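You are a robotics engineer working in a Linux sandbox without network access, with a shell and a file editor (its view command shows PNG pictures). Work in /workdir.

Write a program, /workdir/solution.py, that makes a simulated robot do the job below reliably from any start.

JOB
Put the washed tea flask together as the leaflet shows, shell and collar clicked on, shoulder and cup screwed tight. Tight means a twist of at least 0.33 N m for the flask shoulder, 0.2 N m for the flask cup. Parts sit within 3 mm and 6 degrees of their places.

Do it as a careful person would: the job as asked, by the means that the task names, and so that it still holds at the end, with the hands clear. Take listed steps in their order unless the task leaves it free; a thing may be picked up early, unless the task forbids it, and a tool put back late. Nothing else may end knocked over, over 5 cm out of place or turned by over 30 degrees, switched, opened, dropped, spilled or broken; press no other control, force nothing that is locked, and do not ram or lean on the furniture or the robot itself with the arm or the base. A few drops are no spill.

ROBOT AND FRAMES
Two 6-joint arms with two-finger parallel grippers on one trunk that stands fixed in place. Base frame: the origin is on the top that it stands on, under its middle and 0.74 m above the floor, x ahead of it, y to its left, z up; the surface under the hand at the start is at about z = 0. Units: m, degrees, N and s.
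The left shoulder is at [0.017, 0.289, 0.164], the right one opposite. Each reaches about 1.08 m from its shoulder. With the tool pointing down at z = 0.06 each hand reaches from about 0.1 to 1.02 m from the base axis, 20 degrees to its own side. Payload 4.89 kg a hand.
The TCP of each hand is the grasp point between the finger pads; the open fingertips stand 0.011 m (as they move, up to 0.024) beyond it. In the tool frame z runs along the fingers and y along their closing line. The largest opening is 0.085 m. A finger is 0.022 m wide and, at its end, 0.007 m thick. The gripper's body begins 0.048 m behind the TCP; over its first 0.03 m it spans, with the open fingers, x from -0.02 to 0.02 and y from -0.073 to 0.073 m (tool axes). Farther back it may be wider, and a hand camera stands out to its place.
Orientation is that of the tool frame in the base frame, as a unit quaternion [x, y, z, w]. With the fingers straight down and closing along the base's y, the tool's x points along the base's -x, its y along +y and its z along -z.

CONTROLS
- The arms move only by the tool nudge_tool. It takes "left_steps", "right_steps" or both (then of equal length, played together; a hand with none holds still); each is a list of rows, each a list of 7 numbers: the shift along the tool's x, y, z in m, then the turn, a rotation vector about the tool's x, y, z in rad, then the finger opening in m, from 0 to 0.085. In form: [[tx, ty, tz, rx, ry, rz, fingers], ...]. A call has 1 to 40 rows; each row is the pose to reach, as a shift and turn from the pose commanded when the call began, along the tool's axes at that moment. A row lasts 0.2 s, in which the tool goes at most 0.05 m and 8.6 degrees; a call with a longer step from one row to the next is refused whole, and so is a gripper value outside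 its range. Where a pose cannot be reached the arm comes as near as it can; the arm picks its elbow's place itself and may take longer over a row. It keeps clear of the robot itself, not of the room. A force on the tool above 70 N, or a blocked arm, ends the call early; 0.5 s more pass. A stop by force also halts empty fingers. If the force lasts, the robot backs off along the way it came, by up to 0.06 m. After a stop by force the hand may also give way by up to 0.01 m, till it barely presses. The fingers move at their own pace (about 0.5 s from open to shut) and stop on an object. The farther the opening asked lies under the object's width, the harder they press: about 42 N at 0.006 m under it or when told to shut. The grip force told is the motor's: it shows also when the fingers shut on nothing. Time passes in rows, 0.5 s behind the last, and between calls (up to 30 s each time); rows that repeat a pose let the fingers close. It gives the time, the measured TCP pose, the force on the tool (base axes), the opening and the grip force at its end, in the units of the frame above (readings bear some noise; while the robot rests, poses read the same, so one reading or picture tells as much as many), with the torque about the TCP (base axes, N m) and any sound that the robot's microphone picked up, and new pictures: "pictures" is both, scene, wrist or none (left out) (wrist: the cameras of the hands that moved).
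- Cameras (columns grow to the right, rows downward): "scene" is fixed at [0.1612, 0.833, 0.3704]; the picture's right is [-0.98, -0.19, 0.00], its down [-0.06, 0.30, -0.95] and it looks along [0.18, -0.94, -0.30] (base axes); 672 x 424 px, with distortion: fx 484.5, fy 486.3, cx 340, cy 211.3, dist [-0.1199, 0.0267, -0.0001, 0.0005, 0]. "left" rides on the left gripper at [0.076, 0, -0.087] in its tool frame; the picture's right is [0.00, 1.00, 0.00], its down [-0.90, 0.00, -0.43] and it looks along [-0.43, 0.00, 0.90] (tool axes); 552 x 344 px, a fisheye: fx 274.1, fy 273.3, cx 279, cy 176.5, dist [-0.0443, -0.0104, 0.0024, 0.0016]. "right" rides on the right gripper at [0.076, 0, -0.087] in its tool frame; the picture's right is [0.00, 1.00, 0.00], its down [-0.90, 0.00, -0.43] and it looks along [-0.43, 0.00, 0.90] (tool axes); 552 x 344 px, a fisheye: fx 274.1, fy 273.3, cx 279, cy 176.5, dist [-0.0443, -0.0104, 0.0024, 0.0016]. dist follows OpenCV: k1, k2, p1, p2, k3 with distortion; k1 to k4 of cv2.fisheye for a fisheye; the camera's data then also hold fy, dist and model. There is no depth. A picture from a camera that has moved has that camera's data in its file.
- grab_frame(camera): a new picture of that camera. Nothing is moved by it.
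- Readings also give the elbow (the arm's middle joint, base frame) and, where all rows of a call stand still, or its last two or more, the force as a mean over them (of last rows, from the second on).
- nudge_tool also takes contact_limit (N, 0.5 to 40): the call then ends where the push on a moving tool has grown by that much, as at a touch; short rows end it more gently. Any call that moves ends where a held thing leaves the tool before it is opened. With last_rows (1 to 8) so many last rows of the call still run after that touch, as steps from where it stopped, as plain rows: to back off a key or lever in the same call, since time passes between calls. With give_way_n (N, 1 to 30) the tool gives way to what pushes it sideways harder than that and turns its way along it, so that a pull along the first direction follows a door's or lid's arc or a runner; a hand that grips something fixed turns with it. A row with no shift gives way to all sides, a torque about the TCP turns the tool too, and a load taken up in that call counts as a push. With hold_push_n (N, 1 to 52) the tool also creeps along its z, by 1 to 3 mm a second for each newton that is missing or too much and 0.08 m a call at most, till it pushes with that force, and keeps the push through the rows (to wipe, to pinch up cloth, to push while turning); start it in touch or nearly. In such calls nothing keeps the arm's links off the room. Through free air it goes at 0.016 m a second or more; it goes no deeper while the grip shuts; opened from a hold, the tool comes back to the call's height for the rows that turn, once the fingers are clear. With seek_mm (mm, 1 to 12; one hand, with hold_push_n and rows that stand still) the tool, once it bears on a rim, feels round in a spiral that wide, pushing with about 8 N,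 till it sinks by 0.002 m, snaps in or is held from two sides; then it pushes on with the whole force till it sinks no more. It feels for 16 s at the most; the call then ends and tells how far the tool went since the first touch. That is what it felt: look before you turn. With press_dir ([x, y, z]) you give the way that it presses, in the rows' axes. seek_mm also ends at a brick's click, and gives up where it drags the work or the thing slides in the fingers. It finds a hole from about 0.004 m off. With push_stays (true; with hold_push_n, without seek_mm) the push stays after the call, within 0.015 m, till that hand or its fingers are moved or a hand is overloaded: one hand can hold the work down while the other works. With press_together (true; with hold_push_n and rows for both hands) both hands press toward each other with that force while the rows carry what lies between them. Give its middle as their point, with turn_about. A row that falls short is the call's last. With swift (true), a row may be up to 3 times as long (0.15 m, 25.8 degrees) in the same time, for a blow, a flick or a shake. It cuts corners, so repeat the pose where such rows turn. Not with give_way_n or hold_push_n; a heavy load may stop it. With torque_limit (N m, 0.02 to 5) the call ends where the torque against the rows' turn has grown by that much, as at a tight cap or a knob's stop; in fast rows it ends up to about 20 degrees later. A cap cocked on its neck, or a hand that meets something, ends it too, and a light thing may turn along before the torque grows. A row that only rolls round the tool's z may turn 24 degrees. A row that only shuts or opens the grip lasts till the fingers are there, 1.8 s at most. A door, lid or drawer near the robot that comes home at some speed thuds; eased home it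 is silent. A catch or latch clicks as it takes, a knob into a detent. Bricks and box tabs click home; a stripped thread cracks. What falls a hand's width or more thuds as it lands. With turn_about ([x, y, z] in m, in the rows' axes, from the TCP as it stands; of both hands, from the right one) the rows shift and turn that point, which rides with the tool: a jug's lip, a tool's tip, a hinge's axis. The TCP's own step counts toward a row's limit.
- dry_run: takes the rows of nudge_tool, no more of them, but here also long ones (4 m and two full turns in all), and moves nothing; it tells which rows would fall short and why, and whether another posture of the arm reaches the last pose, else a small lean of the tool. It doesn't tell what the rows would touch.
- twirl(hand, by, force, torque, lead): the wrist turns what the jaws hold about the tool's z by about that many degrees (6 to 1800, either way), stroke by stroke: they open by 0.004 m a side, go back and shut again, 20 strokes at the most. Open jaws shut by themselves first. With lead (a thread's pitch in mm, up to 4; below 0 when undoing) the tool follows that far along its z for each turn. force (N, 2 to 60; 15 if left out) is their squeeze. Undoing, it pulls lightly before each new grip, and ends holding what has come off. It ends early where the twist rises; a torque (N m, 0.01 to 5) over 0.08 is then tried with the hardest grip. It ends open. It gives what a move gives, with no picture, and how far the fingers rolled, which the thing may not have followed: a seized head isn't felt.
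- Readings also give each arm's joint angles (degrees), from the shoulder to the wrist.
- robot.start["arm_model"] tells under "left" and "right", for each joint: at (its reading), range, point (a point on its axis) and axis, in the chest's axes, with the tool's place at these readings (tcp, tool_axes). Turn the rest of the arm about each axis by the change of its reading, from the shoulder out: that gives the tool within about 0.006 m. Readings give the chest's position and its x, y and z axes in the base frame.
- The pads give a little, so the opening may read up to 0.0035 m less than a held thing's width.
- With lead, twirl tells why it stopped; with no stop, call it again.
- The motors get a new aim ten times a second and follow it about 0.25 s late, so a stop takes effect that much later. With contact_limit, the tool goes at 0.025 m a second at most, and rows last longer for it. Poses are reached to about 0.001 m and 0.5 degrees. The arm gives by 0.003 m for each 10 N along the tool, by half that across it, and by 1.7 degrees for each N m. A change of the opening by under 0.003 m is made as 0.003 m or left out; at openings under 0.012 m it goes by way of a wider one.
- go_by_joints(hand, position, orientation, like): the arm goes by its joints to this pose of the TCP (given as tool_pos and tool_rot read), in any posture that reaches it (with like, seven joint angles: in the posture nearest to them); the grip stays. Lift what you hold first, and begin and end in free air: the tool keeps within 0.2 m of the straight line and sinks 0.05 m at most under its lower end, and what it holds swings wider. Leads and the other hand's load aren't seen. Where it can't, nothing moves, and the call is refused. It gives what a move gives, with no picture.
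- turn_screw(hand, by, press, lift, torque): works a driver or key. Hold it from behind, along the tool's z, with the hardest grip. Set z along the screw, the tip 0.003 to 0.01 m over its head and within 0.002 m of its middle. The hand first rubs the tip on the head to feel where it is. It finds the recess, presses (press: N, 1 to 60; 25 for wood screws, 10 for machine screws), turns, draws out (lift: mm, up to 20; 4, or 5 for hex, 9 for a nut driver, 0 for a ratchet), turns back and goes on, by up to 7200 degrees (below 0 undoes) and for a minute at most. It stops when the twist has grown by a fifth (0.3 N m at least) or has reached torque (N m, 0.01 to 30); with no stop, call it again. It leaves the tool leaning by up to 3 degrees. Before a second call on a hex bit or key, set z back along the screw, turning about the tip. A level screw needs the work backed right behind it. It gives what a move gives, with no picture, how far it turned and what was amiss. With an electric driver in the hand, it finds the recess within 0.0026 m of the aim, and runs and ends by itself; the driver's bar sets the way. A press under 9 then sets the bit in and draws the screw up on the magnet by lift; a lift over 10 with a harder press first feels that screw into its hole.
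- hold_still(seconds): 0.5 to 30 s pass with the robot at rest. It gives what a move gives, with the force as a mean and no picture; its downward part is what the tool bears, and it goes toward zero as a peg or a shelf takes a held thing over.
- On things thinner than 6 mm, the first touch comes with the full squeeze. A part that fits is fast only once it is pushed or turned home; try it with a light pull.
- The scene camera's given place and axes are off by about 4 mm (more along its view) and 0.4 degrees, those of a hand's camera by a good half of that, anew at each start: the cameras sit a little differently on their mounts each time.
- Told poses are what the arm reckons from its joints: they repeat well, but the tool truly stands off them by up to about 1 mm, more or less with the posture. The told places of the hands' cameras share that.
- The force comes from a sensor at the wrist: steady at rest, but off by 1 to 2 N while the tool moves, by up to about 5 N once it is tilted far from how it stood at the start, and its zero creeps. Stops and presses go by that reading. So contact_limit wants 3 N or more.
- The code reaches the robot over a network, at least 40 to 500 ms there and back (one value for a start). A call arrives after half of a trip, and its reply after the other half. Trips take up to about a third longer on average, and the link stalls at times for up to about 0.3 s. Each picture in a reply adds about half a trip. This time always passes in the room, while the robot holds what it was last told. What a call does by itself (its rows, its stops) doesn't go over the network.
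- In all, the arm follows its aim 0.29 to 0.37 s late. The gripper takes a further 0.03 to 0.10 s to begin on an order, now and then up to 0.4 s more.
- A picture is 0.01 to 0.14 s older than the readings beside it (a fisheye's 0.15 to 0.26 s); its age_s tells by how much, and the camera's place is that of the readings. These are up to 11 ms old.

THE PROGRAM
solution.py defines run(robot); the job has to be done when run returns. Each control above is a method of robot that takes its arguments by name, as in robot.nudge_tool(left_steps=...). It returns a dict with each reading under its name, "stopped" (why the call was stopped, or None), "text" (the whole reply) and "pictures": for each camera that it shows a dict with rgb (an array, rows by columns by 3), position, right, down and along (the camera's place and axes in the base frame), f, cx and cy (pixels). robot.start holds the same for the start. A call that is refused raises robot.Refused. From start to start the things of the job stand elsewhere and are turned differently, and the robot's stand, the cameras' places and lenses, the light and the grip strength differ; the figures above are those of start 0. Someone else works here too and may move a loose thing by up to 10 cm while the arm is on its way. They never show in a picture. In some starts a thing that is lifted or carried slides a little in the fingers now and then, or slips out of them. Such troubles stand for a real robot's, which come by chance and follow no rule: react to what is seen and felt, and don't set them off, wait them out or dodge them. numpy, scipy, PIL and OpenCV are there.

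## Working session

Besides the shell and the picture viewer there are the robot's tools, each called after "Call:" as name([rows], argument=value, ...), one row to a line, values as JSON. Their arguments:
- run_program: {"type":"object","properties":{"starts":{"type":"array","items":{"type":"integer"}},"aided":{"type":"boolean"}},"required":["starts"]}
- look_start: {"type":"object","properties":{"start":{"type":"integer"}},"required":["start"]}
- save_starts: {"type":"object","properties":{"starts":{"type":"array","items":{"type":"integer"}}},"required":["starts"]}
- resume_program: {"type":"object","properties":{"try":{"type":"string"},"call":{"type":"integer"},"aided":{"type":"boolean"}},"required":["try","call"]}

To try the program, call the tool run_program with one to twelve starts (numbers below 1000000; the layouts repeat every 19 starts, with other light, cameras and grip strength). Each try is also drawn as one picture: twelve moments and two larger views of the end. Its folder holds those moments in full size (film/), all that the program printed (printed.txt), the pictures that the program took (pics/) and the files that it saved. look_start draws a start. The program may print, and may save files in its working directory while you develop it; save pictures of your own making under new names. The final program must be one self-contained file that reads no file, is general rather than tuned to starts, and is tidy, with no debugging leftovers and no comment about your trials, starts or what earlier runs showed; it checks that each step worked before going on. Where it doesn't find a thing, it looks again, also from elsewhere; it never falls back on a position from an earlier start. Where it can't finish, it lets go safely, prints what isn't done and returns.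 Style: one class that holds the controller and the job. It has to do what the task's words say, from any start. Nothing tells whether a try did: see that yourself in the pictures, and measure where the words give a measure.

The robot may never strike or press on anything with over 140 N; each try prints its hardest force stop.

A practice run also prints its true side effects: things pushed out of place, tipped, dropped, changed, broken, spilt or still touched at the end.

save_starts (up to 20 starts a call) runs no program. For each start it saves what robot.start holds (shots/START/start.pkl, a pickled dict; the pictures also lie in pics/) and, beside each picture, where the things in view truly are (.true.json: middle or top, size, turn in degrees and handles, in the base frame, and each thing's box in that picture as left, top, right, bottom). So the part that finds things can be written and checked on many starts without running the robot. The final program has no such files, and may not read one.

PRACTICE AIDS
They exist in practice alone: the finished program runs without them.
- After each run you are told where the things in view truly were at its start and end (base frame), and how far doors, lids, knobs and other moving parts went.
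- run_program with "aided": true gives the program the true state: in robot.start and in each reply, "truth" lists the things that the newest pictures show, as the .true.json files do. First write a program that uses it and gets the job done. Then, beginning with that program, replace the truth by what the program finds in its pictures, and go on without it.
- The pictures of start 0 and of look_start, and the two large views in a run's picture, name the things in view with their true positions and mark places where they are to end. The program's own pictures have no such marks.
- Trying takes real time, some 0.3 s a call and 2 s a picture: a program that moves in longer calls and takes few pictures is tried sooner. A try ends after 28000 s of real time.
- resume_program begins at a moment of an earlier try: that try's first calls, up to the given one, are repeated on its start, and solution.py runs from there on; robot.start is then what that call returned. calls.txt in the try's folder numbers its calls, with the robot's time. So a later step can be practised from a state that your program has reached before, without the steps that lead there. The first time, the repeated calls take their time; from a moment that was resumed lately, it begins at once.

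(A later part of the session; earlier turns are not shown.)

```bash
cd /workdir && sed -n 420,800p src/main.py
```

```text
        self.locate(hand, name)
        self.pick(hand, name)
        if name == "seal" and self.held["axes"].apply(UP)[2] > -0.995:
            self.set_down(hand, self.free_spot(hand, self.homes[name]))
            self.locate(hand, name)
            self.pick(hand, name)

    def free_spot(self, hand, near):
        """A spot with room round it, near a place and far enough from the arm's own base for upright fingers."""
        spots = near + np.array([[x, y, 0] for x in np.arange(0, 0.16, 0.01) for y in np.arange(-0.12, 0.13, 0.01)])
        things = self.obstacles()
        room = (np.linalg.norm(spots[:, None, :2] - things[:, :2], axis=2) - things[:, 2]).min(1)
        merit = np.minimum(room, 0.07) - 0.2 * np.linalg.norm(spots - near, axis=1)
        merit[np.linalg.norm(spots[:, :2] - ARM_AXES[hand], axis=1) < 0.29] = -1
        return spots[np.argmax(merit)]

    def choose_spin(self, hand, name, target):
        if name == "shell":
            return 180 - self.handle
        position, rotation = self.carry_pose(target, 0)
        return -self.yaw(hand, position, rotation)

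    def line_up(self, hand, name, spin):
        """Brings the held part over the flask, with a last look at both."""
        for _ in range(3):
            yaw = self.yaw(hand, *self.carry_pose(self.places["foot"], spin))
            self.travel(hand, *self.view_pose(hand, "foot", yaw))
            if self.offset(self.look(hand), "foot") > 0.0015:
                self.locate(hand, "foot")
            entry = self.places["foot"] + PARTS[name]["entry"] * MM * UP
            self.travel(hand, *self.carry_pose(entry + 0.018 * UP, spin))
            picture = self.look(hand)
            self.see_slide(picture)
            if name != "pad" or self.offset(picture, "foot") < 0.003:
                self.settle(hand, *self.carry_pose(entry + 0.006 * UP, spin))
                return
        raise RuntimeError("the flask is no longer where it was")

    def set_in(self, hand, name):
        """Lowers the held part onto the flask till it rests where it should, and lets go."""
        spin = self.choose_spin(hand, name, self.places["foot"])
        self.line_up(hand, name, spin)
        idle = self.push(hand)
        rest = PARTS[name]["rest"] * MM
        shifts = [np.zeros(3), *(0.0012 * self.circle(np.arange(6) * np.pi / 3)),
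                  *(0.0025 * self.circle(np.arange(8) * np.pi / 4))]
        for shift in shifts:
            if shift.any():
                height = self.held_height(hand)
                self.unload(hand, idle)
                self.shift(hand, 0.003 * UP)
                self.settle(hand, *self.carry_pose(self.places["foot"] + shift + (height + 0.003) * UP, spin))
            home = self.pose(hand)[0][2] - self.held_height(hand) + rest
            if self.held_height(hand) < rest + 0.03 or not self.feel_down(hand, home + 0.012, step=0.004):
                if not self.feel_down(hand, home - 0.009, 0.012):
                    raise RuntimeError(f"the {name} finds nothing to rest on")
            self.note(f"{name} stops {1000 * (self.held_height(hand) - rest):.1f} mm over its rest, off {np.round((self.held_place(hand) - self.places['foot'])[:2] / MM, 1)}")
            if self.held_height(hand) > rest + 0.003:
                self.see_slide(self.look(hand))
            if self.held_height(hand) < rest + 0.003:
                self.let_go(hand, idle)
                return
        raise RuntimeError(f"the {name} does not go in")

    def press_home(self, hand, name):
        """Presses on the top of a part with the fingertips and checks that it is down on its seat."""
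        part = PARTS[name]
        opening, force = part["press"][0] * MM, part["press"][1]
        rotation = self.downward(self.yaw(hand, *self.pose(hand)))
        top = self.places["foot"] + ((part["seat"] + part["height"]) * MM + self.fingertip(opening)) * UP
        loose = (part["rest"] - part["seat"]) * MM
        self.grip(hand, opening)
        self.follow(hand, [(top + (loose + 0.015) * UP, rotation)])
        self.settle(hand, top + (loose + 0.012) * UP, rotation)
        idle = self.push(hand)
        touched = self.feel_down(hand, top[2] - 0.005, 0.007 + (0 if "tight" in part else loose))
        if touched and part.get("clicks"):
            self.click_in(hand, force)
        elif touched and force > 4:
            self.bear_down(hand, force + idle)
        height = self.pose(hand)[0][2] - top[2]
        self.note(f"{name} pressed with {self.push(hand):.1f} N, {1000 * height:.1f} mm over its seat, clicked {self.clicked}")
        self.unload(hand, idle)
        self.shift(hand, (loose + 0.025) * UP, step=0.01)
        if not touched or height > 0.002:
            raise RuntimeError(f"the {name} is not on its seat")
        if part.get("clicks") and not self.clicked:
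            raise RuntimeError(f"the {name} did not click")

    def centre_pad(self, hand):
        """Pushes a pad that lies askew on the foot over the peg, by closing the fingers round it twice."""
        width = 2 * PARTS["pad"]["radius"] * MM
        position = self.places["foot"] + (PARTS["foot"]["height"] * MM + self.fingertip(width)) * UP
        self.grip(hand, 0.085)
        for turn in (45, -45):
            self.travel(hand, position + 0.02 * UP, self.downward(self.heading(hand, position) + turn))
            self.reach_round(hand, "pad", position[2])
            self.grip(hand, width + 0.001)
            self.grip(hand, 0.085)
            self.shift(hand, 0.03 * UP, step=0.01)

    def turn(self, hand, name, angles, **limits):
        """Rolls the shut hand through some angles. Returns whether the twist stopped it."""
        stopped = self.nudge(hand, [[0, 0, 0, 0, 0, np.radians(angle), 0.0] for angle in angles], **limits)
        if self.state[hand + "_grip_width"] < PARTS[name]["width"] * MM - 0.0025:
            raise RuntimeError(f"the {name} slipped in the fingers as it was turned")
        return "torque" in stopped

    def turn_stroke(self, hand, name, heading, zero, force):
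        """Turns the gripped part as far as the wrist goes or till it is tight. Returns the greatest twist."""
        part = PARTS[name]
        self.bear_down(hand, force, 4)
        room = self.yaw(hand, *self.pose(hand)) - heading + MAX_SWING
        stopped = self.turn(hand, name, [*np.linspace(0, room, 40)[1:], room], hold_push_n=force, torque_limit=0.13)
        twist = self.state[hand + "_torque"][2] - zero
        self.note(f"{name} ran: twist {twist:.2f} yaw {self.yaw(hand, *self.pose(hand)) - heading:.1f} z {1000 * self.pose(hand)[0][2]:.1f} {stopped}")
        if not stopped and twist < 0.12:
            return twist
        self.bear_down(hand, part["push"], 8)
        for push in range(part["push"], part["push"] + 14):
            if twist >= TWIST_AIM * part["tight"] or self.yaw(hand, *self.pose(hand)) < heading - MAX_SWING - 10:
                break
            angle = 7 if twist < 0.12 else 3
            self.turn(hand, name, (angle / 2, angle, angle), hold_push_n=push)
            twist = max(twist, self.state[hand + "_torque"][2] - zero)
            self.note(f"{name} twist {self.state[hand + '_torque'][2] - zero:.2f} yaw {self.yaw(hand, *self.pose(hand)) - heading:.1f} at {np.round(1000 * self.pose(hand)[0], 1)} push {self.push(hand):.1f}")
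        return twist

    def centre_on(self, hand, name):
        """Measures the flask's place afresh by the part that sits loosely on it."""
        self.places[name] = self.places["foot"] + PARTS[name]["rest"] * MM * UP
        self.locate(hand, name)
        self.places["foot"][:2] = self.places.pop(name)[:2]

    def screw_on(self, hand, name):
        part = PARTS[name]
        self.centre_on(hand, name)
        heading = self.heading(hand, self.places["foot"])
        start = self.downward(heading + MAX_SWING)
        position = self.grip_pose(name, self.places["foot"] + part["rest"] * MM * UP, start)
        seated = position[2] - (part["rest"] - part["seat"]) * MM
        self.grip(hand, part["width"] * MM + 0.014)
        self.travel(hand, position + (part["depth"] * MM + 0.015) * UP, start)
        self.reach_round(hand, name, position[2])
        for force in (8, 12, 12, 12, 12, 12):
            idle, zero = self.push(hand), self.state[hand + "_torque"][2]
            self.close_on(hand, name)
            try:
                twist = self.turn_stroke(hand, name, heading, zero, force)
            finally:
                self.unload(hand, idle)
                self.grip(hand, self.state[hand + "_grip_width"] + 0.014)
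            if twist >= TWIST_ENOUGH * part["tight"]:
                break
            now = self.yaw(hand, *self.pose(hand))
            position[2] = max(position[2] - 0.004 * (heading + MAX_SWING - now) / 360, seated)
            self.follow(hand, [(position, self.downward(yaw)) for yaw in np.linspace(now, heading + MAX_SWING, 3)[1:]])
        self.shift(hand, (part["depth"] * MM + 0.025) * UP, step=0.01)
        if twist < TWIST_ENOUGH * part["tight"]:
            raise RuntimeError(f"the {name} does not come tight")
        print(f"The {name} is screwed on with {twist:.2f} N m.")

    # ---- the job

    def hand_for(self, name):
        return "left" if self.places[name][1] > self.places["foot"][1] else "right"

    def put_on(self, name):
        self.hand = self.hand_for(name)
        self.park("right" if self.hand == "left" else "left")
        self.clicked = False
        self.locate(self.hand, "foot")
        self.fetch(self.hand, name)
        self.set_in(self.hand, name)
        self.built.append(name)
        if name == "shell":
            self.handle = 180.0

    def fasten(self, name):
        if "tight" in PARTS[name]:
            self.screw_on(self.hand, name)
        self.press_home(self.hand, name)

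    def empty_hands(self):
        if self.held:
            self.set_down(self.held["hand"], self.homes[self.held["name"]])

    def start_afresh(self):
        self.empty_hands()
        lost = [] if "foot" in self.places else ["foot"]
        self.survey([name for name in LOOKS if name not in self.built or name in lost])

    def back_off(self):
        self.park(self.hand)
        if "foot" not in self.places:
            self.survey(["foot"])
        self.locate(self.hand, "foot")
        if self.built[-1] == "pad":
            self.centre_pad(self.hand)

    def persist(self, step, name, remedy, tries):
        for left in range(tries - 1, -1, -1):
            try:
                if left < tries - 1:
                    remedy()
                return step(name)
            except (RuntimeError, self.robot.Refused) as trouble:
                self.note(f"TROUBLE {trouble}")
                if not left:
                    raise
                print(f"Trying again because {trouble}.")

    def fit_part(self, name):
        self.persist(self.put_on, name, self.start_afresh, 6)
        self.persist(self.fasten, name, self.back_off, 3)

    def clear_hands(self):
        for step, *arguments in ((self.empty_hands,), (self.park, "left"), (self.park, "right")):
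            try:
                step(*arguments)
            except (RuntimeError, self.robot.Refused) as trouble:
                print(f"While clearing the hands: {trouble}.")

    def run(self):
        to_do = list(PARTS)[1:]
        try:
            for hand in PARKING:
                self.shift(hand, max(0.36 - self.pose(hand)[0][2], 0.001) * UP)
            self.survey(list(LOOKS))
            while to_do:
                self.fit_part(to_do[0])
                to_do.pop(0)
            print("All parts are on, but a catch sprang open again." if self.sprung else "The flask is put together.")
        except (RuntimeError, self.robot.Refused) as trouble:
            print(f"Stopped because {trouble}. Not fitted: {', '.join(to_do)}.")
        self.clear_hands()

    # ---- pictures

    def camera(self, picture):
        """The place and axes of the camera, corrected for how it sits on its mount."""
        mount = self.mounts[picture["hand"]]
        return (picture["position"] + picture["axes"] @ mount[:3],
                picture["axes"] @ Rotation.from_rotvec(mount[3:]).as_matrix())

    def unsure(self, hand):
        """How little is known of a camera's mount: 2 at first, 0 once it has seen a few things."""
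        return int(np.sqrt(np.trace(self.doubts[hand][:2, :2])) / 0.0012)

    @staticmethod
    def lens(picture, rays):
        aside = np.maximum(np.hypot(rays[..., 0], rays[..., 1]), 1e-9)
        angle = np.arctan2(aside, rays[..., 2])
        scale = angle * np.polyval([*picture["dist"][::-1], 1], angle ** 2) / aside
        return rays[..., :2] * scale[..., None] * [picture["f"], picture["fy"]] + [picture["cx"], picture["cy"]]

    def project(self, picture, points):
        eye, axes = self.camera(picture)
        return self.lens(picture, (points - eye) @ axes)

    @staticmethod
    def sample(picture, pixels):
        grid = pixels.astype(np.float32).reshape(len(pixels), -1, 2)
        colours = cv2.remap(picture["image"], grid, None, cv2.INTER_CUBIC, borderMode=cv2.BORDER_REPLICATE)
        return np.maximum(colours, 0).reshape(*pixels.shape[:-1], 3)

    def in_view(self, picture, points, pixels):
        """Whether points lie in the picture and not behind the fingers."""
        rows, columns = picture["image"].shape[:2]
        seen = np.all((pixels > [30, 4]) & (pixels < [columns - 30, rows - 20]), axis=-1)
        position, rotation = picture["tool"]
        rays = (points - position) @ rotation.as_matrix() - CAMERA
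        for x in (0.013, 0.0, -0.013):
            along = (x - CAMERA[0]) / np.minimum(rays[..., 0], -1e-6)
            outside = np.abs(rays[..., 1] * along) - picture["opening"] / 2
            depth = CAMERA[2] + rays[..., 2] * along
            back = self.fingertip(picture["opening"]) + 0.003 - depth
            finger = (back > 0) & (outside > -0.002) & (outside < 0.013 + 0.6 * back)
            seen &= ~((along < 1) & (finger | (depth < -0.035)))
        if picture["load"]:
            bottom, part = picture["load"]
            eye, rays = picture["position"], points - picture["position"]
            for height in bottom[2] + np.linspace(0, part["height"] * MM, 4):
                crossing = eye + rays * (height - eye[2]) / rays[..., 2:]
                seen &= np.linalg.norm((crossing - bottom)[..., :2], axis=-1) > part["radius"] * MM + 0.003
        return seen

    @staticmethod
    def exposed(rims, points, eye):
        """Whether points on the rims of a part are clear of its higher rims, all in the part's own axes."""
        clear = np.ones(points.shape[:2], bool)
        for radius, height in rims:
            along = (height - points[..., 2]) / (eye[2] - points[..., 2])
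            reach = np.linalg.norm(points[..., :2] + along[..., None] * (eye[:2] - points[..., :2]), axis=-1)
            alike = (rims[:, :1] * radius > 0)
            clear &= ~(alike & (along > 1e-6) & (reach * np.sign(radius) < radius + 0.0007))
        return clear

    @staticmethod
    def common_shift(strengths, normals, slack):
        """How far along each normal the edges lie under the one shift, of some pixels at most, that meets most."""
        grid = np.arange(-slack, slack + 0.1, 0.5)
        shifts = np.stack(np.meshgrid(grid, grid), -1).reshape(-1, 2)
        lengths = np.linalg.norm(shifts, axis=1)
        along = normals @ shifts[lengths <= slack].T
        met = np.take_along_axis(strengths, np.int32(4 * along + strengths.shape[1] / 2), 1).sum(0)
        return along[:, np.argmax(met * (1 - 0.02 * lengths[lengths <= slack]))]

    def edges(self, picture, rims, place, reach):
        """Finds, sector by sector, the edge in the picture within some pixels of each rim."""
        angles = (np.arange(24)[:, None] + np.linspace(-0.4, 0.4, 5)) * np.pi / 12
        own = np.abs(rims[:, 0, None, None, None]) * self.circle(angles) + rims[:, 1, None, None, None] * UP
        points = own + place
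        pixels = self.project(picture, points)
        tangents = self.project(picture, points + 1e-4 * self.circle(angles + np.pi / 2)) - pixels
        normals = tangents[..., ::-1] * [1, -1] / np.linalg.norm(tangents, axis=-1, keepdims=True)
        steps = np.arange(-reach - 1, reach + 1.01, 0.25)
        profiles = self.sample(picture, pixels[..., None, :] + steps[:, None] * normals[..., None, :]).mean(2)
        seen = self.in_view(picture, points, pixels).all(2)
        seen &= self.exposed(rims, own[:, :, 2], picture["position"] - place)
        points, normals, profiles, steps = points[seen][:, 2], normals[seen][:, 2], profiles[seen], steps[3:-3]
        slopes = np.linalg.norm(profiles[:, 4:] - profiles[:, :-4], axis=-1)
        slopes /= np.sqrt(profiles.mean((1, 2)) + 20)[:, None]
        before, at, after = slopes[:, :-2], slopes[:, 1:-1], slopes[:, 2:]
        window = min(reach, 2)
        expected = self.common_shift(at / (at + 1.5), normals, reach - window)
        merit = at * (at >= before) * (at >= after) * np.exp(-((steps - expected[:, None]) / window) ** 2)
        best = merit.argmax(1)[:, None]
        before, at, after, merit = (np.take_along_axis(v, best, 1)[:, 0] for v in (before, at, after, merit))
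        offsets = steps[best[:, 0]] + 0.125 * (before - after) / np.minimum(before - 2 * at + after, -1e-6)
        return points, normals, offsets, (merit > 0) * at ** 2 / (at ** 2 + 0.36)

    def fit(self, pictures, rims, place, spread, learn=False):
        """Moves the rims of a part onto the edges in the pictures, all of one camera.

        The spread tells how far its place may be off along x, y and z. Returns the share of the rims
        that the pictures bear out and the place. The camera's mount is refined along with it.
        """
        hand = pictures[0]["hand"]
        mount = self.mounts[hand]
        prior = np.diag(np.r_[np.zeros(6), 1 / np.maximum(spread, 1e-6) ** 2])
        prior[:6, :6] = np.linalg.inv(self.doubts[hand])
        change, centre = np.zeros(9), place
        for reach in (4 + 4 * self.unsure(hand), 3, 2, 1.5, 1.5):
            slopes, offsets, weights = [], [], []
            for picture in pictures:
                points, normals, offset, weight = self.edges(picture, rims, centre, reach)
                eye, view = self.camera(picture)
                rays = (points - eye) @ view
                moved = self.lens(picture, rays[:, None] + 1e-5 * np.eye(3)) - self.lens(picture, rays)[:, None]
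                slope = (moved * normals[:, None]).sum(2) / 1e-5
                slopes.append(np.c_[-slope, np.cross(slope, rays), slope @ view.T])
                offsets.append(offset)
                weights.append(weight)
            slopes, offsets, weights = map(np.concatenate, (slopes, offsets, weights))
            step = np.zeros(9)
            for scale in (reach, reach / 2, reach / 4, reach / 4):
                trust = weights ** 2 / (1 + ((offsets - slopes @ step) / scale) ** 2)
                known = prior + slopes.T * trust @ slopes
                step = np.linalg.solve(known, slopes.T * trust @ offsets - prior @ change)
            change += step
            centre = place + change[6:]
            self.mounts[hand] = mount + change[:6]
        support = (weights * (np.abs(offsets - slopes @ step) < 0.5)).sum() / (len(weights) + 4)
        if learn and support > 0.5:
            self.doubts[hand] = np.linalg.inv(known)[:6, :6] + np.diag([0.0001] * 3 + [0.0003] * 3) ** 2
        else:
            self.mounts[hand] = mount
        return support, centre

    @staticmethod
    def directions(image):
        """The directions of the edges in an image as doubled angles, shorter where an edge is faint."""
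        down, right = np.gradient(np.sqrt(image + 10), axis=(0, 1))
        field = ((right + 1j * down) ** 2).sum(2)
        return field / (np.abs(field) + 0.09)

    def top_view(self, picture):
        """The edges in the picture that the camera would take if it looked straight down."""
        if "top" not in picture:
            grid = np.arange(-260, 261) / 260
```

```bash
cd /workdir && sed -n 800,1160p src/main.py
```

```text
            grid = np.arange(-260, 261) / 260
            rays = np.stack([*np.meshgrid(grid, grid), -np.ones((521, 521))], -1)
            pixels = self.lens(picture, rays @ picture["axes"])
            seen = self.in_view(picture, picture["position"] + rays, pixels) & (np.linalg.norm(rays, axis=2) < 1.45)
            field = self.directions(self.sample(picture, pixels)) * seen
            picture["top"] = [layer.astype(np.float32) for layer in (field.real, field.imag, seen)]
        return picture["top"]

    def ring_votes(self, pictures, rims, corner, size):
        """For each cell of a millimetre grid on the counter, how well the pictures show such rims there."""
        rims = rims[rims[:, 1] > 0.005]
        votes, looks = 0, 0.5 * len(rims)
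        for picture in pictures:
            eye, axes = self.camera(picture)
            slack = 1 + 2 * self.unsure(picture["hand"])
            for radius, height in rims:
                drop = eye[2] - corner[2] - height
                wide = 260 * abs(radius) / drop
                grid = np.arange(-int(wide) - 3, int(wide) + 4)
                spokes = grid + 1j * grid[:, None]
                ring = np.exp(-(np.abs(spokes) - wide) ** 2 / 0.72)
                ring = ring / ring.sum() * np.exp(2j * np.angle(spokes))
                cosine, sine, seen = (cv2.filter2D(layer, -1, kernel, borderType=cv2.BORDER_CONSTANT) for layer, kernel
                                      in zip(self.top_view(picture), (ring.real, ring.imag, np.abs(ring))))
                plane = np.c_[[MM, 0, 0], [0, MM, 0], corner + height * UP - eye]
                warp = TOP_LENS @ picture["axes"] @ axes.T @ plane
                vote, seen = (cv2.warpPerspective(layer, warp, size, flags=cv2.INTER_LINEAR | cv2.WARP_INVERSE_MAP)
                              for layer in (cv2.dilate(cosine + sine, np.ones((slack, slack))), seen))
                votes, looks = votes + vote, looks + seen
        return votes / looks

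    # ---- looking

    def view_pose(self, hand, name, yaw):
        """A pose from which the hand's camera looks nearly straight down on a part."""
        rims = self.rims(name)
        radius = np.abs(rims[:, 0]).max()
        top = self.places[name] + rims[:, 1].max() * UP
        rotation = self.downward(yaw)
        position = top + (0.04 + radius) * UP
        for _ in range(2):
            ahead = CAMERA[0] - max(radius + 0.01 - 0.15 * (position[2] - CAMERA[2] - top[2]), 0)
            position[:2] = (top - rotation.apply([ahead, 0, 0]))[:2]
            position[2] = max(position[2], self.floor(hand, position, rotation))
        return position, rotation

    def views(self, hand, name):
        """Two poses to see a part from, as near to opposite as the arm can reach."""
        place = self.places[name]
        heading = self.heading(hand, place)
        outward = np.degrees(np.arctan2(*(place[:2] - ARM_AXES[hand])[::-1]))
        first = 1 if self.yaw(hand, *self.pose(hand)) > heading else -1
        for side in (first, -first):
            for yaw, rise in ((heading + side * 90, 0), (outward + side * 55, 0.03), (outward + side * 25, 0.1)):
                position, rotation = self.view_pose(hand, name, yaw)
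                if self.reaches(hand, position + rise * UP, rotation):
                    yield position + rise * UP, rotation
                    break

    def look(self, hand):
        self.state = self.robot.hold_still(seconds=0.5)
        picture = dict(self.robot.grab_frame(camera=hand)["pictures"][hand])
        axes = np.stack([picture["right"], picture["down"], picture["along"]], 1)
        position, rotation = self.pose(hand)
        picture.update(hand=hand, tool=(position, rotation), opening=self.state[hand + "_grip_width"],
                       position=position + rotation.apply(CAMERA), axes=Rotation.from_matrix(axes).as_matrix(),
                       image=cv2.GaussianBlur(picture["rgb"].astype(np.float32), (0, 0), 0.6), load=None)
        if self.holds(hand):
            picture["load"] = self.held_place(hand), PARTS[self.held["name"]]
        return picture

    def looks(self, name):
        return STAGES[self.built[-1]] if name == "foot" else LOOKS[name]

    def rims(self, name):
        return MM * np.array(self.looks(name)["rims"])

    def coloured(self, pictures, name, place):
        """Whether a thing at that place has the right kind of colour: warm or neutral."""
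        radius, height = self.looks(name)["face"]
        points = place + MM * (radius * self.circle(np.arange(24) * np.pi / 12) + height * UP)
        colours = []
        for picture in pictures:
            pixels = self.project(picture, points)
            colours += list(self.sample(picture, pixels)[self.in_view(picture, points, pixels)] + 3)
        return bool(colours) and (np.median([r / b for r, _, b in colours]) > 1.45) == self.looks(name)["warm"]

    def find(self, pictures, name):
        """Searches the pictures for a thing, away from the things already known. Returns whether it is there."""
        rims = self.rims(name)
        corner = np.array([0.1, -0.6, 0.0 if name == "foot" else TRAY])
        votes = self.ring_votes(pictures, rims, corner, (540, 1200))
        for x, y, radius, _ in self.bodies([name]):
            cell = np.int32(([x, y] - corner[:2]) / MM)
            cv2.circle(votes, cell, int(radius / MM + PARTS[name]["radius"] - 12), 0, -1)
        for _ in range(8):
            _, vote, _, cell = cv2.minMaxLoc(votes)
            cv2.circle(votes, cell, 15, 0, -1)
            place = corner + MM * np.array([*cell, 0])
            top = place + rims[:, 1].max() * UP
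            steep = [p for p in pictures if np.linalg.norm((top - p["position"])[:2]) < 0.8 * (p["position"] - top)[2]]
            self.note(f"candidate {name} {place} views {len(steep)}")
            if not steep or not self.coloured(steep, name, place):
                continue
            fits = []
            for hand in PARKING:
                own = [p for p in steep if p["hand"] == hand]
                if own:
                    fits.append((len(own), *self.fit(own, rims, place, (0.01, 0.01, 0.003), learn=True)))
            _, support, place = max(fits, key=lambda f: f[0])
            self.note(f"   fitted {place} {np.sqrt(vote * support):.2f}")
            if np.sqrt(vote * support) > LOOKS[name]["least"]:
                self.places[name] = np.array([*place[:2], corner[2]])
                return True
        return False

    def find_handle(self, pictures):
        """The direction from the shell in which the pictures show a dark bar."""
        angles = np.radians(np.arange(0, 360, 4))
        along, across = self.circle(angles)[:, None, None], self.circle(angles + np.pi / 2)[:, None, None]
        course = MM * np.array([(56, 95), (62, 95), (68, 95), (74, 94), (80, 88), (83, 75), (83, 60)])
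        points = (self.places["shell"] + course[:, None, :1] * along + course[:, None, 1:] * UP
                  + MM * np.array([-10, -3, 0, 3, 10])[:, None] * across)
        darkness, looks = 0, 10
        for picture in pictures:
            pixels = self.project(picture, points)
            seen = self.in_view(picture, points, pixels).all(2)
            light = np.log(self.sample(picture, pixels).max(3) + 10)
            dip = np.minimum(light[..., 0], light[..., 4]) - light[..., 1:4].mean(2)
            darkness, looks = darkness + (np.clip(dip, -0.2, 0.5) * seen).sum(1), looks + seen.sum(1)
        return np.degrees(angles[np.argmax(darkness / looks)])

    def survey_poses(self, hand, rise):
        side = 1 if hand == "left" else -1
        for x, y, yaw in SURVEY:
            rotation = self.downward(side * yaw, 12)
            yield np.array([x, side * y, 0.43 + rise]) - rotation.apply(CAMERA), rotation

    def survey(self, names):
        """Looks over the counter with the empty hands till the things named are found."""
        hands = [hand for hand in PARKING if not self.holds(hand)]
        for hand in PARKING:
            self.park(hand)
        for rise in (0.0, 0.05, 0.025):
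            pictures = []
            for hand in hands:
                for pose in self.survey_poses(hand, rise):
                    self.travel(hand, *pose)
                    pictures.append(self.look(hand))
                self.park(hand)
            self.homes.update({name: self.places.pop(name) for name in names if name in self.places})
            for name in names:
                if self.find(pictures, name) and name == "shell":
                    self.handle = self.find_handle(pictures)
            names = [name for name in names if name not in self.places]
            if not names:
                return
            if names[0] in SIDES and names[0] in self.homes and not self.held:
                self.stand_up(pictures, names[0])
        raise RuntimeError(f"the {names[0]} is nowhere to be seen")

    def measure(self, pictures, name, level):
        """The place near its known one at which the pictures show a thing best, and how well."""
        rims = self.rims(name)
        corner = np.array([*(self.places[name][:2] - 0.02), level])
        cell = cv2.minMaxLoc(self.ring_votes(pictures, rims, corner, (41, 41)))[3]
        return self.fit(pictures, rims, corner + MM * np.array([*cell, 0]), LEVEL)

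    def offset(self, picture, name):
        """How far from its known place one picture shows a thing; infinite if it doesn't show it."""
        support, place = self.fit([picture], self.rims(name), self.places[name], LEVEL)
        self.note(f"offset {name} {np.round((place - self.places[name]) / MM, 1)} support {support:.2f}")
        return np.linalg.norm(place - self.places[name]) if support > 0.22 else np.inf

    def levels(self, name):
        """The heights at which a thing may stand near its known place: on the counter, a tray or the flask."""
        if name == "foot":
            return [0.0]
        if np.linalg.norm((self.places[name] - self.places["foot"])[:2]) < 0.03:
            return MM * np.linspace(PARTS[name]["seat"], PARTS[name]["rest"], 3)
        return [TRAY, 0.0]

    def locate(self, hand, name):
        """Measures the place of a thing from two sides, and searches for it if it has gone."""
        for attempt in range(4):
            pictures = []
            for pose in self.views(hand, name):
                self.travel(hand, *pose)
                pictures.append(self.look(hand))
            if not pictures:
                break
            fits = [self.measure(pictures, name, level) for level in self.levels(name)]
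            support, place = max(fits, key=lambda fit: fit[0] + 0.05 * (fit[1][2] > TRAY / 2))
            self.note(f"located {name} support {[round(float(f[0]), 2) for f in fits]} by {np.round((place - self.places[name]) / MM, 1)}")
            if support > 0.33 and self.coloured(pictures, name, place):
                self.places[name] = self.fit(pictures, self.rims(name), place, LEVEL, learn=True)[1]
                if all(self.offset(picture, name) < 0.0015 for picture in pictures):
                    return
            if attempt == 1:
                self.mounts[hand], self.doubts[hand] = np.zeros(6), MOUNT_DOUBT
            self.survey([name])
        raise RuntimeError(f"the {name} cannot be made out")

    def see_grip(self, hand, by_wall):
        """Notes how the part looks in the fingers. One gripped by its wall may have swung aside."""
        held = self.held
        held["picture"] = dict(self.look(hand), load=None)
        if by_wall:
            position, rotation = self.pose(hand)
            support, place = self.fit([held["picture"]], self.rims(held["name"]), self.held_place(hand), (MM, MM, 0))
            self.note(f"in hand flat {held['name']} {np.round(rotation.inv().apply(place - self.held_place(hand)) / MM, 1)} support {support:.2f}")
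            held["bottom"] = rotation.inv().apply(place - position)
        held["gripped"] = held["bottom"]

    def see_slide(self, picture):
        """Allows for how far the held part has slid, by matching its edges with those it showed when gripped."""
        first = self.held["picture"]
        position, rotation = first["tool"]
        place = position + rotation.apply(self.held["gripped"])
        rims = self.rims(self.held["name"])
        spokes = self.circle(np.arange(72) * np.pi / 36)
        own = np.abs(rims[:, :1, None]) * spokes + rims[:, 1:, None] * UP
        bands = own[:, :, None] + spokes[:, None] * np.linspace(-0.002, 0.002, 9)[:, None]
        points = place + bands[self.exposed(rims, own, first["position"] - place)].reshape(-1, 3)
        points = points[self.in_view(first, points, self.project(first, points))]

        def edges_at(field, spots):
            columns, rows = np.int32(self.project(first, spots) + 0.5).T
            return field[rows.clip(0, field.shape[0] - 1), columns.clip(0, field.shape[1] - 1)].T

        before, now = edges_at(self.directions(first["image"]), points), self.directions(picture["image"])
        ahead = np.cross(rotation.apply([0, 1, 0]), -UP)
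        slides = np.array([(x, z) for x in np.arange(-15, 16) * 0.0004 for z in np.arange(-6, 36) * 0.0004])
        likeness = (edges_at(now, points + (slides @ [ahead, -UP])[:, None]) @ before.conj()).real
        merit = likeness / np.sum(np.abs(before) ** 2) - np.abs(slides) @ [20, 4]
        best = slides[merit.argmax()]
        self.note(f"slide {self.held['name']} {np.round(best / MM, 1)} merit {merit.max():.2f} from {merit[15 * 42 + 6]:.2f}")
        self.held["bottom"] = self.held["gripped"] + rotation.inv().apply(best @ [ahead, -UP])

    # ---- a part that lies on its side, at a pose: x, y and z of its middle, heading and rise of its axis

    def contour(self, name):
        """A closed line round a part seen from its side: along its axis, across it and towards the eye."""
        radii, heights = MM * np.array(SIDES[name]["profile"]).T
        course = np.r_[0, np.cumsum(np.hypot(np.diff(radii), np.diff(heights)))]
        side = np.stack([np.interp(np.linspace(0, course[-1], 17), course, values)
                         for values in (heights - heights[-1] / 2, radii, 0 * radii)], 1)
        bow = np.roll(self.circle(np.linspace(0, np.pi, 8)[1:-1]), 1, axis=1)
        bottom, top = (end * [1, 0, 0] + end[1] * bow for end in side[[0, -1]])
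        return np.r_[side, top, side[::-1] * [1, -1, 1], bottom[::-1], side[:1]]

    def side_votes(self, pictures, name, poses, blur):
        """How well the pictures show the contour of a part at each of some poses."""
        votes, looks = np.zeros(len(poses)), np.full(len(poses), 0.5)
        for picture in pictures:
            eye, axes = self.camera(picture)
            rays = poses[:, :3] - eye
            steep = np.linalg.norm(rays[:, :2], axis=1) < -0.55 * rays[:, 2]
            along = self.circle(poses[steep, 3]) * np.cos(poses[steep, 4:]) + UP * np.sin(poses[steep, 4:])
            across = np.cross(along, rays[steep])
            across /= np.linalg.norm(across, axis=1, keepdims=True)
            points = rays[steep, None] + self.contour(name) @ np.stack([along, across, np.cross(along, across)], 1)
            points = points @ (TOP_LENS @ picture["axes"] @ axes.T).T
            pixels = (points[..., 0] + 1j * points[..., 1]) / points[..., 2]
            runs, middles = np.diff(pixels), (pixels[:, 1:] + pixels[:, :-1] + 1 + 1j) / 2
            layers = cv2.GaussianBlur(np.dstack(self.top_view(picture)), (0, 0), blur)
            cosine, sine, seen = layers[np.int32(middles.imag).clip(0, 520), np.int32(middles.real).clip(0, 520)].T
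            votes[steep] -= ((cosine - 1j * sine) * (runs / runs.conj()).T).real.mean(0)
            looks[steep] += seen.mean(0)
        return votes / looks

    def side_fit(self, pictures, name, poses):
        """Closes in, from some poses, on the one that the pictures bear out best. Returns how well, and it."""
        scatter = np.random.default_rng(0)
        for spread in 0.7 ** np.arange(9):
            votes = self.side_votes(pictures, name, poses, 0.5 + 2 * spread)
            best = poses[np.argsort(-votes)[:300]]
            steps = scatter.normal(size=(20, *best.shape)) * [0.005, 0.005, 0.003, 0.1, 0.06]
            poses = np.r_[best, *(best + spread * steps)]
        return votes.max(), best[0]

    def find_lying(self, pictures, name):
        """Searches the pictures for a lying part and looks closely at what comes up. Returns its pose, if any."""
        part, things = PARTS[name], self.bodies()
        poses = np.array(np.meshgrid(np.arange(0.14, 0.62, 0.008), np.arange(-0.56, 0.56, 0.008),
                                     part["radius"] * MM + 0.002, np.arange(24) * np.pi / 12, 0)).reshape(5, -1).T
        poses = poses[(np.linalg.norm(poses[:, None, :2] - things[:, :2], axis=2) > things[:, 2] + 0.01).all(1)]
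        for _ in range(3):
            vote, pose = self.side_fit(pictures, name, poses)
            self.note(f"lying {name} {np.round(pose, 3)} vote {vote:.2f}", True)
            poses = poses[np.linalg.norm(poses[:, :2] - pose[:2], axis=1) > 0.04]
            hand = "left" if pose[1] > self.places["foot"][1] else "right"
            close = []
            for turn in (-90, 90):
                rotation = self.downward(self.heading(hand, pose) + turn)
                position = pose[:3] - rotation.apply([0.036, 0, 0.05 + 0.65 * part["height"] * MM])
                position[2] = max(position[2], self.floor(hand, position, rotation))
                if self.reaches(hand, position, rotation):
                    self.travel(hand, position, rotation)
                    close.append(self.look(hand))
            self.park(hand)
            both_ends = np.repeat([pose, pose * [1, 1, 1, 1, -1] + [0, 0, 0, np.pi, 0]], 150, axis=0)
            vote, pose = self.side_fit(close + pictures, name, both_ends)
            self.note(f"   close {np.round(pose, 3)} vote {vote:.2f} {self.side_votes(close, name, pose[None], 0.6)} views {len(close)}", True)
            if self.side_votes(close, name, pose[None], 0.6)[0] > LYING_MATCH:
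                return pose
        return None

    def slanted_room(self, hand, position, rotation):
        """How far a slanted hand keeps from things and from the counter, and its wrist from the back wall."""
        outline = self.outline(hand, rotation, 0.085)
        wrist = position + rotation.apply(WRIST)
        return min(self.clearance(position, outline), position[2] + outline[:, 2].min() + 0.01, BACK + 0.05 - wrist[0])

    def choose_slant(self, name, pose):
        """A hand, its grip on the lying part and its pose with the part upright at its old place.

        There the hand slants across its arm and away from the flask, which keeps the wrist off the counter.
        """
        side, home = SIDES[name], self.homes[name]
        lying = Rotation.from_euler("ZY", [pose[3], np.pi / 2 - pose[4]])
        choices = []
        for hand, own in (("left", 1), ("right", -1)):
            outward = np.degrees(np.arctan2(*(home[:2] - ARM_AXES[hand])[::-1]))
            for slant in (self.downward(180, side["slant"]), self.downward(0, -side["slant"])):
                grip = side["grip"] * MM * UP - slant.apply([0, 0, 0.005])
                taking = pose[:3] + lying.apply(grip - PARTS[name]["height"] / 2 * MM * UP), lying * slant
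                for turn in (-90, 90, -65, 65):
                    spin = Rotation.from_euler("z", outward + 180 + turn, degrees=True)
                    setting = home + spin.apply(grip), spin * slant
                    wrist = setting[0] + setting[1].apply(WRIST)
                    room = min(self.slanted_room(hand, *taking), self.slanted_room(hand, *setting))
                    if room > 0 and own * (wrist - self.places["foot"])[1] > 0.13:
                        choices.append((0.01 * abs(wrist[1]) - min(room, 0.02), hand, taking, setting))
        for _, hand, taking, setting in sorted(choices, key=lambda choice: choice[0]):
            if self.reaches(hand, *taking) and self.reaches(hand, *setting):
                return hand, taking, setting
        raise RuntimeError(f"the {name} lies on its side where it cannot be taken")

    def stand_up(self, pictures, name):
        """Stands a part up again where it stood before, if the pictures show it lying somewhere."""
        pose = self.find_lying(pictures, name)
        if pose is None:
            return
        hand, (position, rotation), (target, upright) = self.choose_slant(name, pose)
        self.note(f"stand up {hand} {np.round(position, 3)} {np.round(rotation.apply(UP), 2)} to {np.round(target, 3)} {np.round(upright.apply(UP), 2)}", True)
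        room = min(SIDES[name]["width"] * MM + 0.02, 0.085)
        self.grip(hand, room)
        self.travel(hand, position + 0.09 * UP, rotation)
        self.reach_round(hand, name, position[2])
        self.held = dict(hand=hand, name=name, bottom=upright.inv().apply(self.homes[name] - target),
                         axes=upright.inv(), width=self.close_on(hand, name, SIDES), room=room)
        self.shift(hand, (PARKING[hand][2] - position[2]) * UP, step=0.02)
        self.set_down(hand, self.homes[name])
        self.park(hand)
        print(f"The {name} lay on its side and is set down again.")


def run(robot):
    FlaskJob(robot).run()
```

```bash
cd /workdir && cat src/aid.py; echo ------; cat dev/xt.py; echo -----; cat dev/xe.py; echo -----; cat dev/xd.py; echo ----; cat dev/xb.py; echo ----; cat dev/lie5.py; ls runs | tail -40
```

```text
import pickle, sys, time
T0 = time.time()
class Aided(FlaskJob):
    truth = {}
    n = 0
    calls = 0
    limit = 1100
    def resume(s, folder, call):
        s.__dict__.update(pickle.load(open(f'/workdir/runs/{folder}/state_{call}.pkl', 'rb')))
        s.n = 100; return s
    log = None
    def note(s, text, loud=False):
        if s.log is None: s.log = open('log.txt', 'w')
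        s.log.write(f"[{s.state['time_s']}] {text}\n"); s.log.flush()
        if loud or text.startswith(('TROUBLE', 'MOVED', 'SLID', 'DONE')): print(f"[{s.state['time_s']}] {text}"[:200])
    def nudge(s, hand, rows, **limits):
        try:
            return super().nudge(hand, rows, **limits)
        finally:
            stopped = s.state['stopped']
            heard = [l for l in s.state['text'].splitlines() if l.startswith('heard') or 'out of reach' in l]
            if heard or (stopped and 'as much as was asked' not in stopped):
                s.note(f"   {hand} {heard} {stopped and stopped[:70]} at {s.state[hand+'_tool_pos']} w {s.state[hand+'_grip_width']} gf {s.state[hand+'_grip_force']}")
    def __init__(s, robot):
        super().__init__(robot)
        outer = s
        class Tap:
            def __getattr__(t, k):
                f = getattr(robot, k)
                if not callable(f) or k == "Refused": return f
                def g(**a):
                    outer.calls += 1
                    if outer.calls > outer.limit or time.time() - T0 > 5000: raise SystemExit('WATCHDOG')
                    outer.rep = f(**a)
                    if 'pop' in ' '.join(l for l in outer.rep['text'].splitlines() if l.startswith('heard')): print('POP in', k, outer.built[-1])
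                    return outer.rep
                return g
        s.robot = Tap()
    def look(s, hand):
        pic = super().look(hand)
        tag = sys._getframe(1).f_code.co_name + '_' + str(sys._getframe(1).f_locals.get('name', s.held['name'] if s.held else ''))
        tr = s.rep.get('truth', [])
        for t in tr:
            k = t['name'].split()[-1]
            if k in PARTS and k in s.truth and k not in s.built and k in s.places and np.linalg.norm(np.subtract(t['centre'], s.truth[k]['centre'])) > 0.003 or k == 'foot' and k in s.truth and np.linalg.norm(np.subtract(t['centre'], s.truth[k]['centre'])) > 0.003:
                s.note(f"MOVED {k} {s.truth[k]['centre']} -> {t['centre']} tilt {t['tilt']} ({tag})")
            s.truth[k] = t
        s.n += 1
        d = dict(s.rep['pictures'][hand]); d['truth'] = tr; d['cam'] = hand; d['tag'] = tag; d['time'] = s.state['time_s']
        d['pos'] = s.state[hand+'_tool_pos']; d['rot'] = s.state[hand+'_tool_rot']; d['w'] = s.state[hand+'_grip_width']
        d['built'] = list(s.built); d['held'] = s.held and dict(s.held, axes=s.held['axes'].as_quat(), picture=None)
        d['places'] = dict(s.places); d['mount'] = s.mounts[hand]; d['doubt'] = s.doubts[hand]; d['load'] = pic['load']
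        d['rgb'] = cv2.imencode('.png', pic['rgb'])[1]
        pickle.dump(d, open(f'shot_{s.n:03d}_{tag}.pkl', 'wb'))
        s.note(f"shot {s.n} {tag}")
        return pic
    def true(s, n):
        t = s.truth[n]; c = np.array([*t['centre'][:2], t['foot_top_z'][0]])
        if n == 'shell':
            c = c - 0.021 * s.circle(np.radians(t['yaw']))
        return c
    def survey(s, names):
        super().survey(names)
        if s.truth:
            s.note('survey errors ' + ' '.join(f"{n} {np.round((s.places[n]-s.true(n))/MM,1)}" for n in names) + f" handle {s.wrap(s.handle - s.truth['shell']['yaw']):.0f}")
    def locate(s, hand, name, *a):
        super().locate(hand, name, *a)
        if s.truth:
            s.note(f"locate error {hand} {name} {np.round((s.places[name]-s.true(name))/MM,1)} mount {np.round(s.mounts[hand]*1e3,1)}")
    def report_held(s):
        if s.truth:
            hand = s.held['hand']; n = s.held['name']; p, r = s.pose(hand)
            b = r.inv().apply(s.true(n) - p)
            s.note(f"held {n} true-believed {np.round((b-s.held['bottom'])*1e3,1)} tilt {s.truth[n]['tilt']} w {s.state[hand+'_grip_width']} gf {s.state[hand+'_grip_force']}")
    def see_grip(s, hand, w):
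        super().see_grip(hand, w); s.report_held()
    def see_slide(s, picture):
        super().see_slide(picture); s.report_held()
        d = np.linalg.norm(s.held['bottom'] - s.held['gripped'])
        if d > 0.002: s.note(f"SLID {s.held['name']} {d*1e3:.1f}")
    def start_afresh(s):
        s.look(s.hand)
        if s.truth: s.note('TRUTH ' + ' '.join(f"{n} {t['centre']} tilt {t['tilt']}" for n, t in s.truth.items() if n == list(PARTS)[len(s.built)]), True)
        s.note(f"afresh call {s.calls}"); s.keep()
        super().start_afresh()
    def keep(s):
        pickle.dump({k: v for k, v in s.__dict__.items() if k not in ('robot', 'log', 'rep')} | {'truth': s.truth}, open(f'state_{s.calls}.pkl', 'wb'))
    def fit_part(s, name):
        s.note(f"===== {name} call {s.calls}"); s.keep()
        super().fit_part(name)

def run(robot):
    Aided(robot).run()
------

def tip(s, h, name, rng):
    p, r = s.pose(h); H = PARTS[name]['height'] * MM; R = PARTS[name]['radius'] * MM
    bottom = s.held_place(h); base = s.held['origin'][2] if 'origin' in s.held else 0.004
    ang = dict(liner=25, shell=45, strainer=45, cork=62, cup=60)[name]
    for _ in range(30):
        az = rng.uniform(-np.pi, np.pi); d = np.array([np.cos(az), np.sin(az), 0])
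        yaw = s.wrap(np.degrees(az)); 
        if name in ('liner', 'shell'): spin = 0
        else: spin = yaw - s.yaw(h, p, r)
        if name not in ('liner', 'shell') and abs(s.wrap(yaw - s.heading(h, p))) > 140: continue
        rot = Rotation.from_rotvec(np.radians(ang) * np.cross(UP, d)) * Rotation.from_euler('z', spin, degrees=True) * r
        b = np.array([*bottom[:2], base + R * np.sin(np.radians(ang)) + 0.012])
        pos = b - rot.apply(s.held['bottom'])
        aside, heights = s.gaps(pos, np.r_[s.outline(h, rot), rot.apply([[0, 0, -0.15], [0, 0, -0.25]])])
        things = s.obstacles(); path = b + np.outer(np.linspace(0, H, 6), d)
        free = (np.linalg.norm(path[:, None, :2] - things[:, :2], axis=2) - things[:, 2]).min() - R
        if aside[heights > pos[2] - 0.02].min(initial=1) < 0.01 or free < -0.005 or (pos - rot.apply([0, 0, 0.25]))[0] > 0.6 or path[-1, 0] > 0.6: continue
        if s.reaches(h, pos, rot): break
    else: raise RuntimeError('no way to tip')
    s.shift(h, 0.12 * UP); s.travel(h, pos, rot)
    s.held = None; s.grip(h, min(s.room_for(name) + 0.02, 0.085) if name != 'shell' else 0.03)
    s.shift(h, -0.05 * rot.apply([0, 0, 1])); s.shift(h, (0.36 - s.pose(h)[0][2]) * UP)
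    s.state = s.robot.hold_still(seconds=3)
-----

def run(robot):
    s = Aided(robot); s.limit = 2000
    rng = np.random.default_rng(int(1e6 * abs(robot.start['left_tool_pos'][0] + robot.start['right_tool_pos'][1])))
    for hand in PARKING: s.shift(hand, max(0.36 - s.pose(hand)[0][2], 0.001) * UP)
    s.survey(list(LOOKS))
    s.note = lambda *a: None
    for name in ('cup', 'cork', 'strainer', 'liner', 'shell'):
      for again in range(2):
        try:
            h = s.hand_for(name); s.park('right' if h == 'left' else 'left')
            s.places[name] = s.true(name)
            if s.truth[name]['tilt'] > 5: break
            s.pick(h, name); tip(s, h, name, rng); s.park(h); s.look(h)
            t = s.truth[name]; s.places[name] = np.array([*t['centre'][:2], 0.004]); break
        except (RuntimeError, robot.Refused) as e:
            print(name, 'trouble', e); s.empty_hands(); s.park(h); s.look(h)
    for hand in PARKING: s.park(hand)
    for hand in PARKING:
        for pose in s.survey_poses(hand, 0):
            s.travel(hand, *pose); name = 'after'; s.look(hand)
        s.park(hand)
    print({n: t['tilt'] for n, t in s.truth.items() if t.get('tilt') and n in PARTS})
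-----

# drop test: open the fingers on the way up, to see how parts come to lie
def run(robot):
    s = Aided(robot); s.limit = 2000
    rng = np.random.default_rng(int(1e6 * abs(robot.start['left_tool_pos'][0] + robot.start['right_tool_pos'][1])))
    for hand in PARKING: s.shift(hand, max(0.36 - s.pose(hand)[0][2], 0.001) * UP)
    s.survey(list(LOOKS))
    s.note = lambda *a: None
    for name in list(PARTS)[1:]:
        try:
            h = s.hand_for(name); s.park('right' if h == 'left' else 'left')
            s.places[name] = s.true(name); origin = s.true(name)
            if s.truth[name]['tilt'] > 5: print(name, 'already tipped'); continue
            s.pick(h, name)
            top = min(PARTS[name]['entry'] * MM + 0.03, 0.26) if name != 'shell' else 0.17
            top = max(top, 0.06)
            height = top * rng.uniform(0.4, 1.0)
            p, r = s.pose(h); n = int(np.ceil((height - 0.02) / 0.025))
            rows = s.rows(h, [(p + UP * 0.025 * (k + 1), r) for k in range(n + 3)])
            for row in rows[n:]: row[6] = s.room_for(name)
            s.held = None; s.opening[h] = s.room_for(name); s.nudge(h, rows)
            s.state = s.robot.hold_still(seconds=3)
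            s.look(h); rep = s.robot.grab_frame(camera='scene')
            for t in rep.get('truth', []): s.truth[t['name'].split()[-1]] = t
            t = s.truth[name]
            print(f"{name} h{height:.2f} tilt {t['tilt']} moved {np.linalg.norm(np.subtract(t['centre'][:2], origin[:2])):.2f} z {t['foot_top_z']}")
            s.places[name] = np.array([*t['centre'][:2], 0.004])
        except (RuntimeError, robot.Refused) as e:
            print(name, 'trouble', e); s.held = None
    for hand in PARKING: s.park(hand)
    for hand in PARKING:
        for pose in s.survey_poses(hand, 0):
            s.travel(hand, *pose); name = 'after'; s.look(hand)
        s.park(hand)
----

def setup(robot, folder, call, h='right'):
    s = Aided(robot).resume(folder, call); s.state = robot.start; s.note = lambda *a: None
    s.opening[h] = robot.start[h + '_grip_width']
    def tell(tag):
        st = s.state
        print(tag, st[h+'_tool_pos'], 'w', st[h+'_grip_width'], st[h+'_grip_force'], 'F', st.get(h+'_mean force', st[h+'_ft_force']), 'T', st[h+'_torque'], [l for l in st['text'].splitlines() if l.startswith('heard')], (st['stopped'] or '')[:30])
    def truth():
        s.look(h)
        print(*[(n, s.truth[n]['foot_top_z'][0], s.truth[n]['tilt']) for n in ('foot', 'pad', 'liner', 'seal', 'shell', 'shoulder', 'collar') if n in s.truth])
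    return s, h, tell, truth
----
import sys; sys.path.insert(0,'dev')
from bench import *
m=module(); MM=0.001
for r in sys.argv[1:]:
    fs=sorted(glob.glob(f'runs/{r}/shot_*'))
    fs=fs[-12:] if not r.startswith('072') else [f for f in fs if 'survey' in f][12:24]
    pics=[picture(m,f) for f in fs]; j=job(m)
    for p in pics: j.mounts[p['hand']]=p['mount']
    T={t['name'].split()[-1]:t for p in pics for t in p['truth']}
    for n in m.SIDES:
        if n in T and 70<T[n]['tilt']<110 and T[n]['centre'][2]>0:
            order=list(m.PARTS); j.places={k:np.array([*T[k]['centre'][:2],0.004]) for k in order if k in T and k!=n}
            things=j.bodies(); part=m.PARTS[n]
            poses = np.array(np.meshgrid(np.arange(0.14, 0.62, 0.008), np.arange(-0.56, 0.56, 0.008), part["radius"] * MM + 0.002, np.arange(24) * np.pi / 12, 0)).reshape(5, -1).T
            poses = poses[(np.linalg.norm(poses[:, None, :2] - things[:, :2], axis=2) > things[:, 2] + 0.01).all(1)]
            out=[]
            for k in range(3):
                v,p=j.side_fit(pics,n,poses); poses=poses[np.linalg.norm(poses[:,:2]-p[:2],axis=1)>0.04]
                e=np.linalg.norm(p[:3]-T[n]['centre']); out.append(f"{v:.2f}"+('*' if e<0.01 else f"@{p[0]:.2f},{p[1]:.2f}"))
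            print(r,n,*out,flush=True)
073_start502
073_start503
073_start504
073_start505
073_start506
073_start507
073_start508
073_start509
073_start510
073_start511
074_start507
075_start507
076_start507
077_start507
078_start507
079_start200
079_start201
079_start202
079_start203
079_start204
079_start205
080_start512
080_start513
080_start514
080_start515
080_start516
080_start517
080_start518
080_start519
080_start520
080_start521
080_start522
080_start523
081_start206
081_start207
081_start208
081_start209
081_start210
081_start211
082_start206
```

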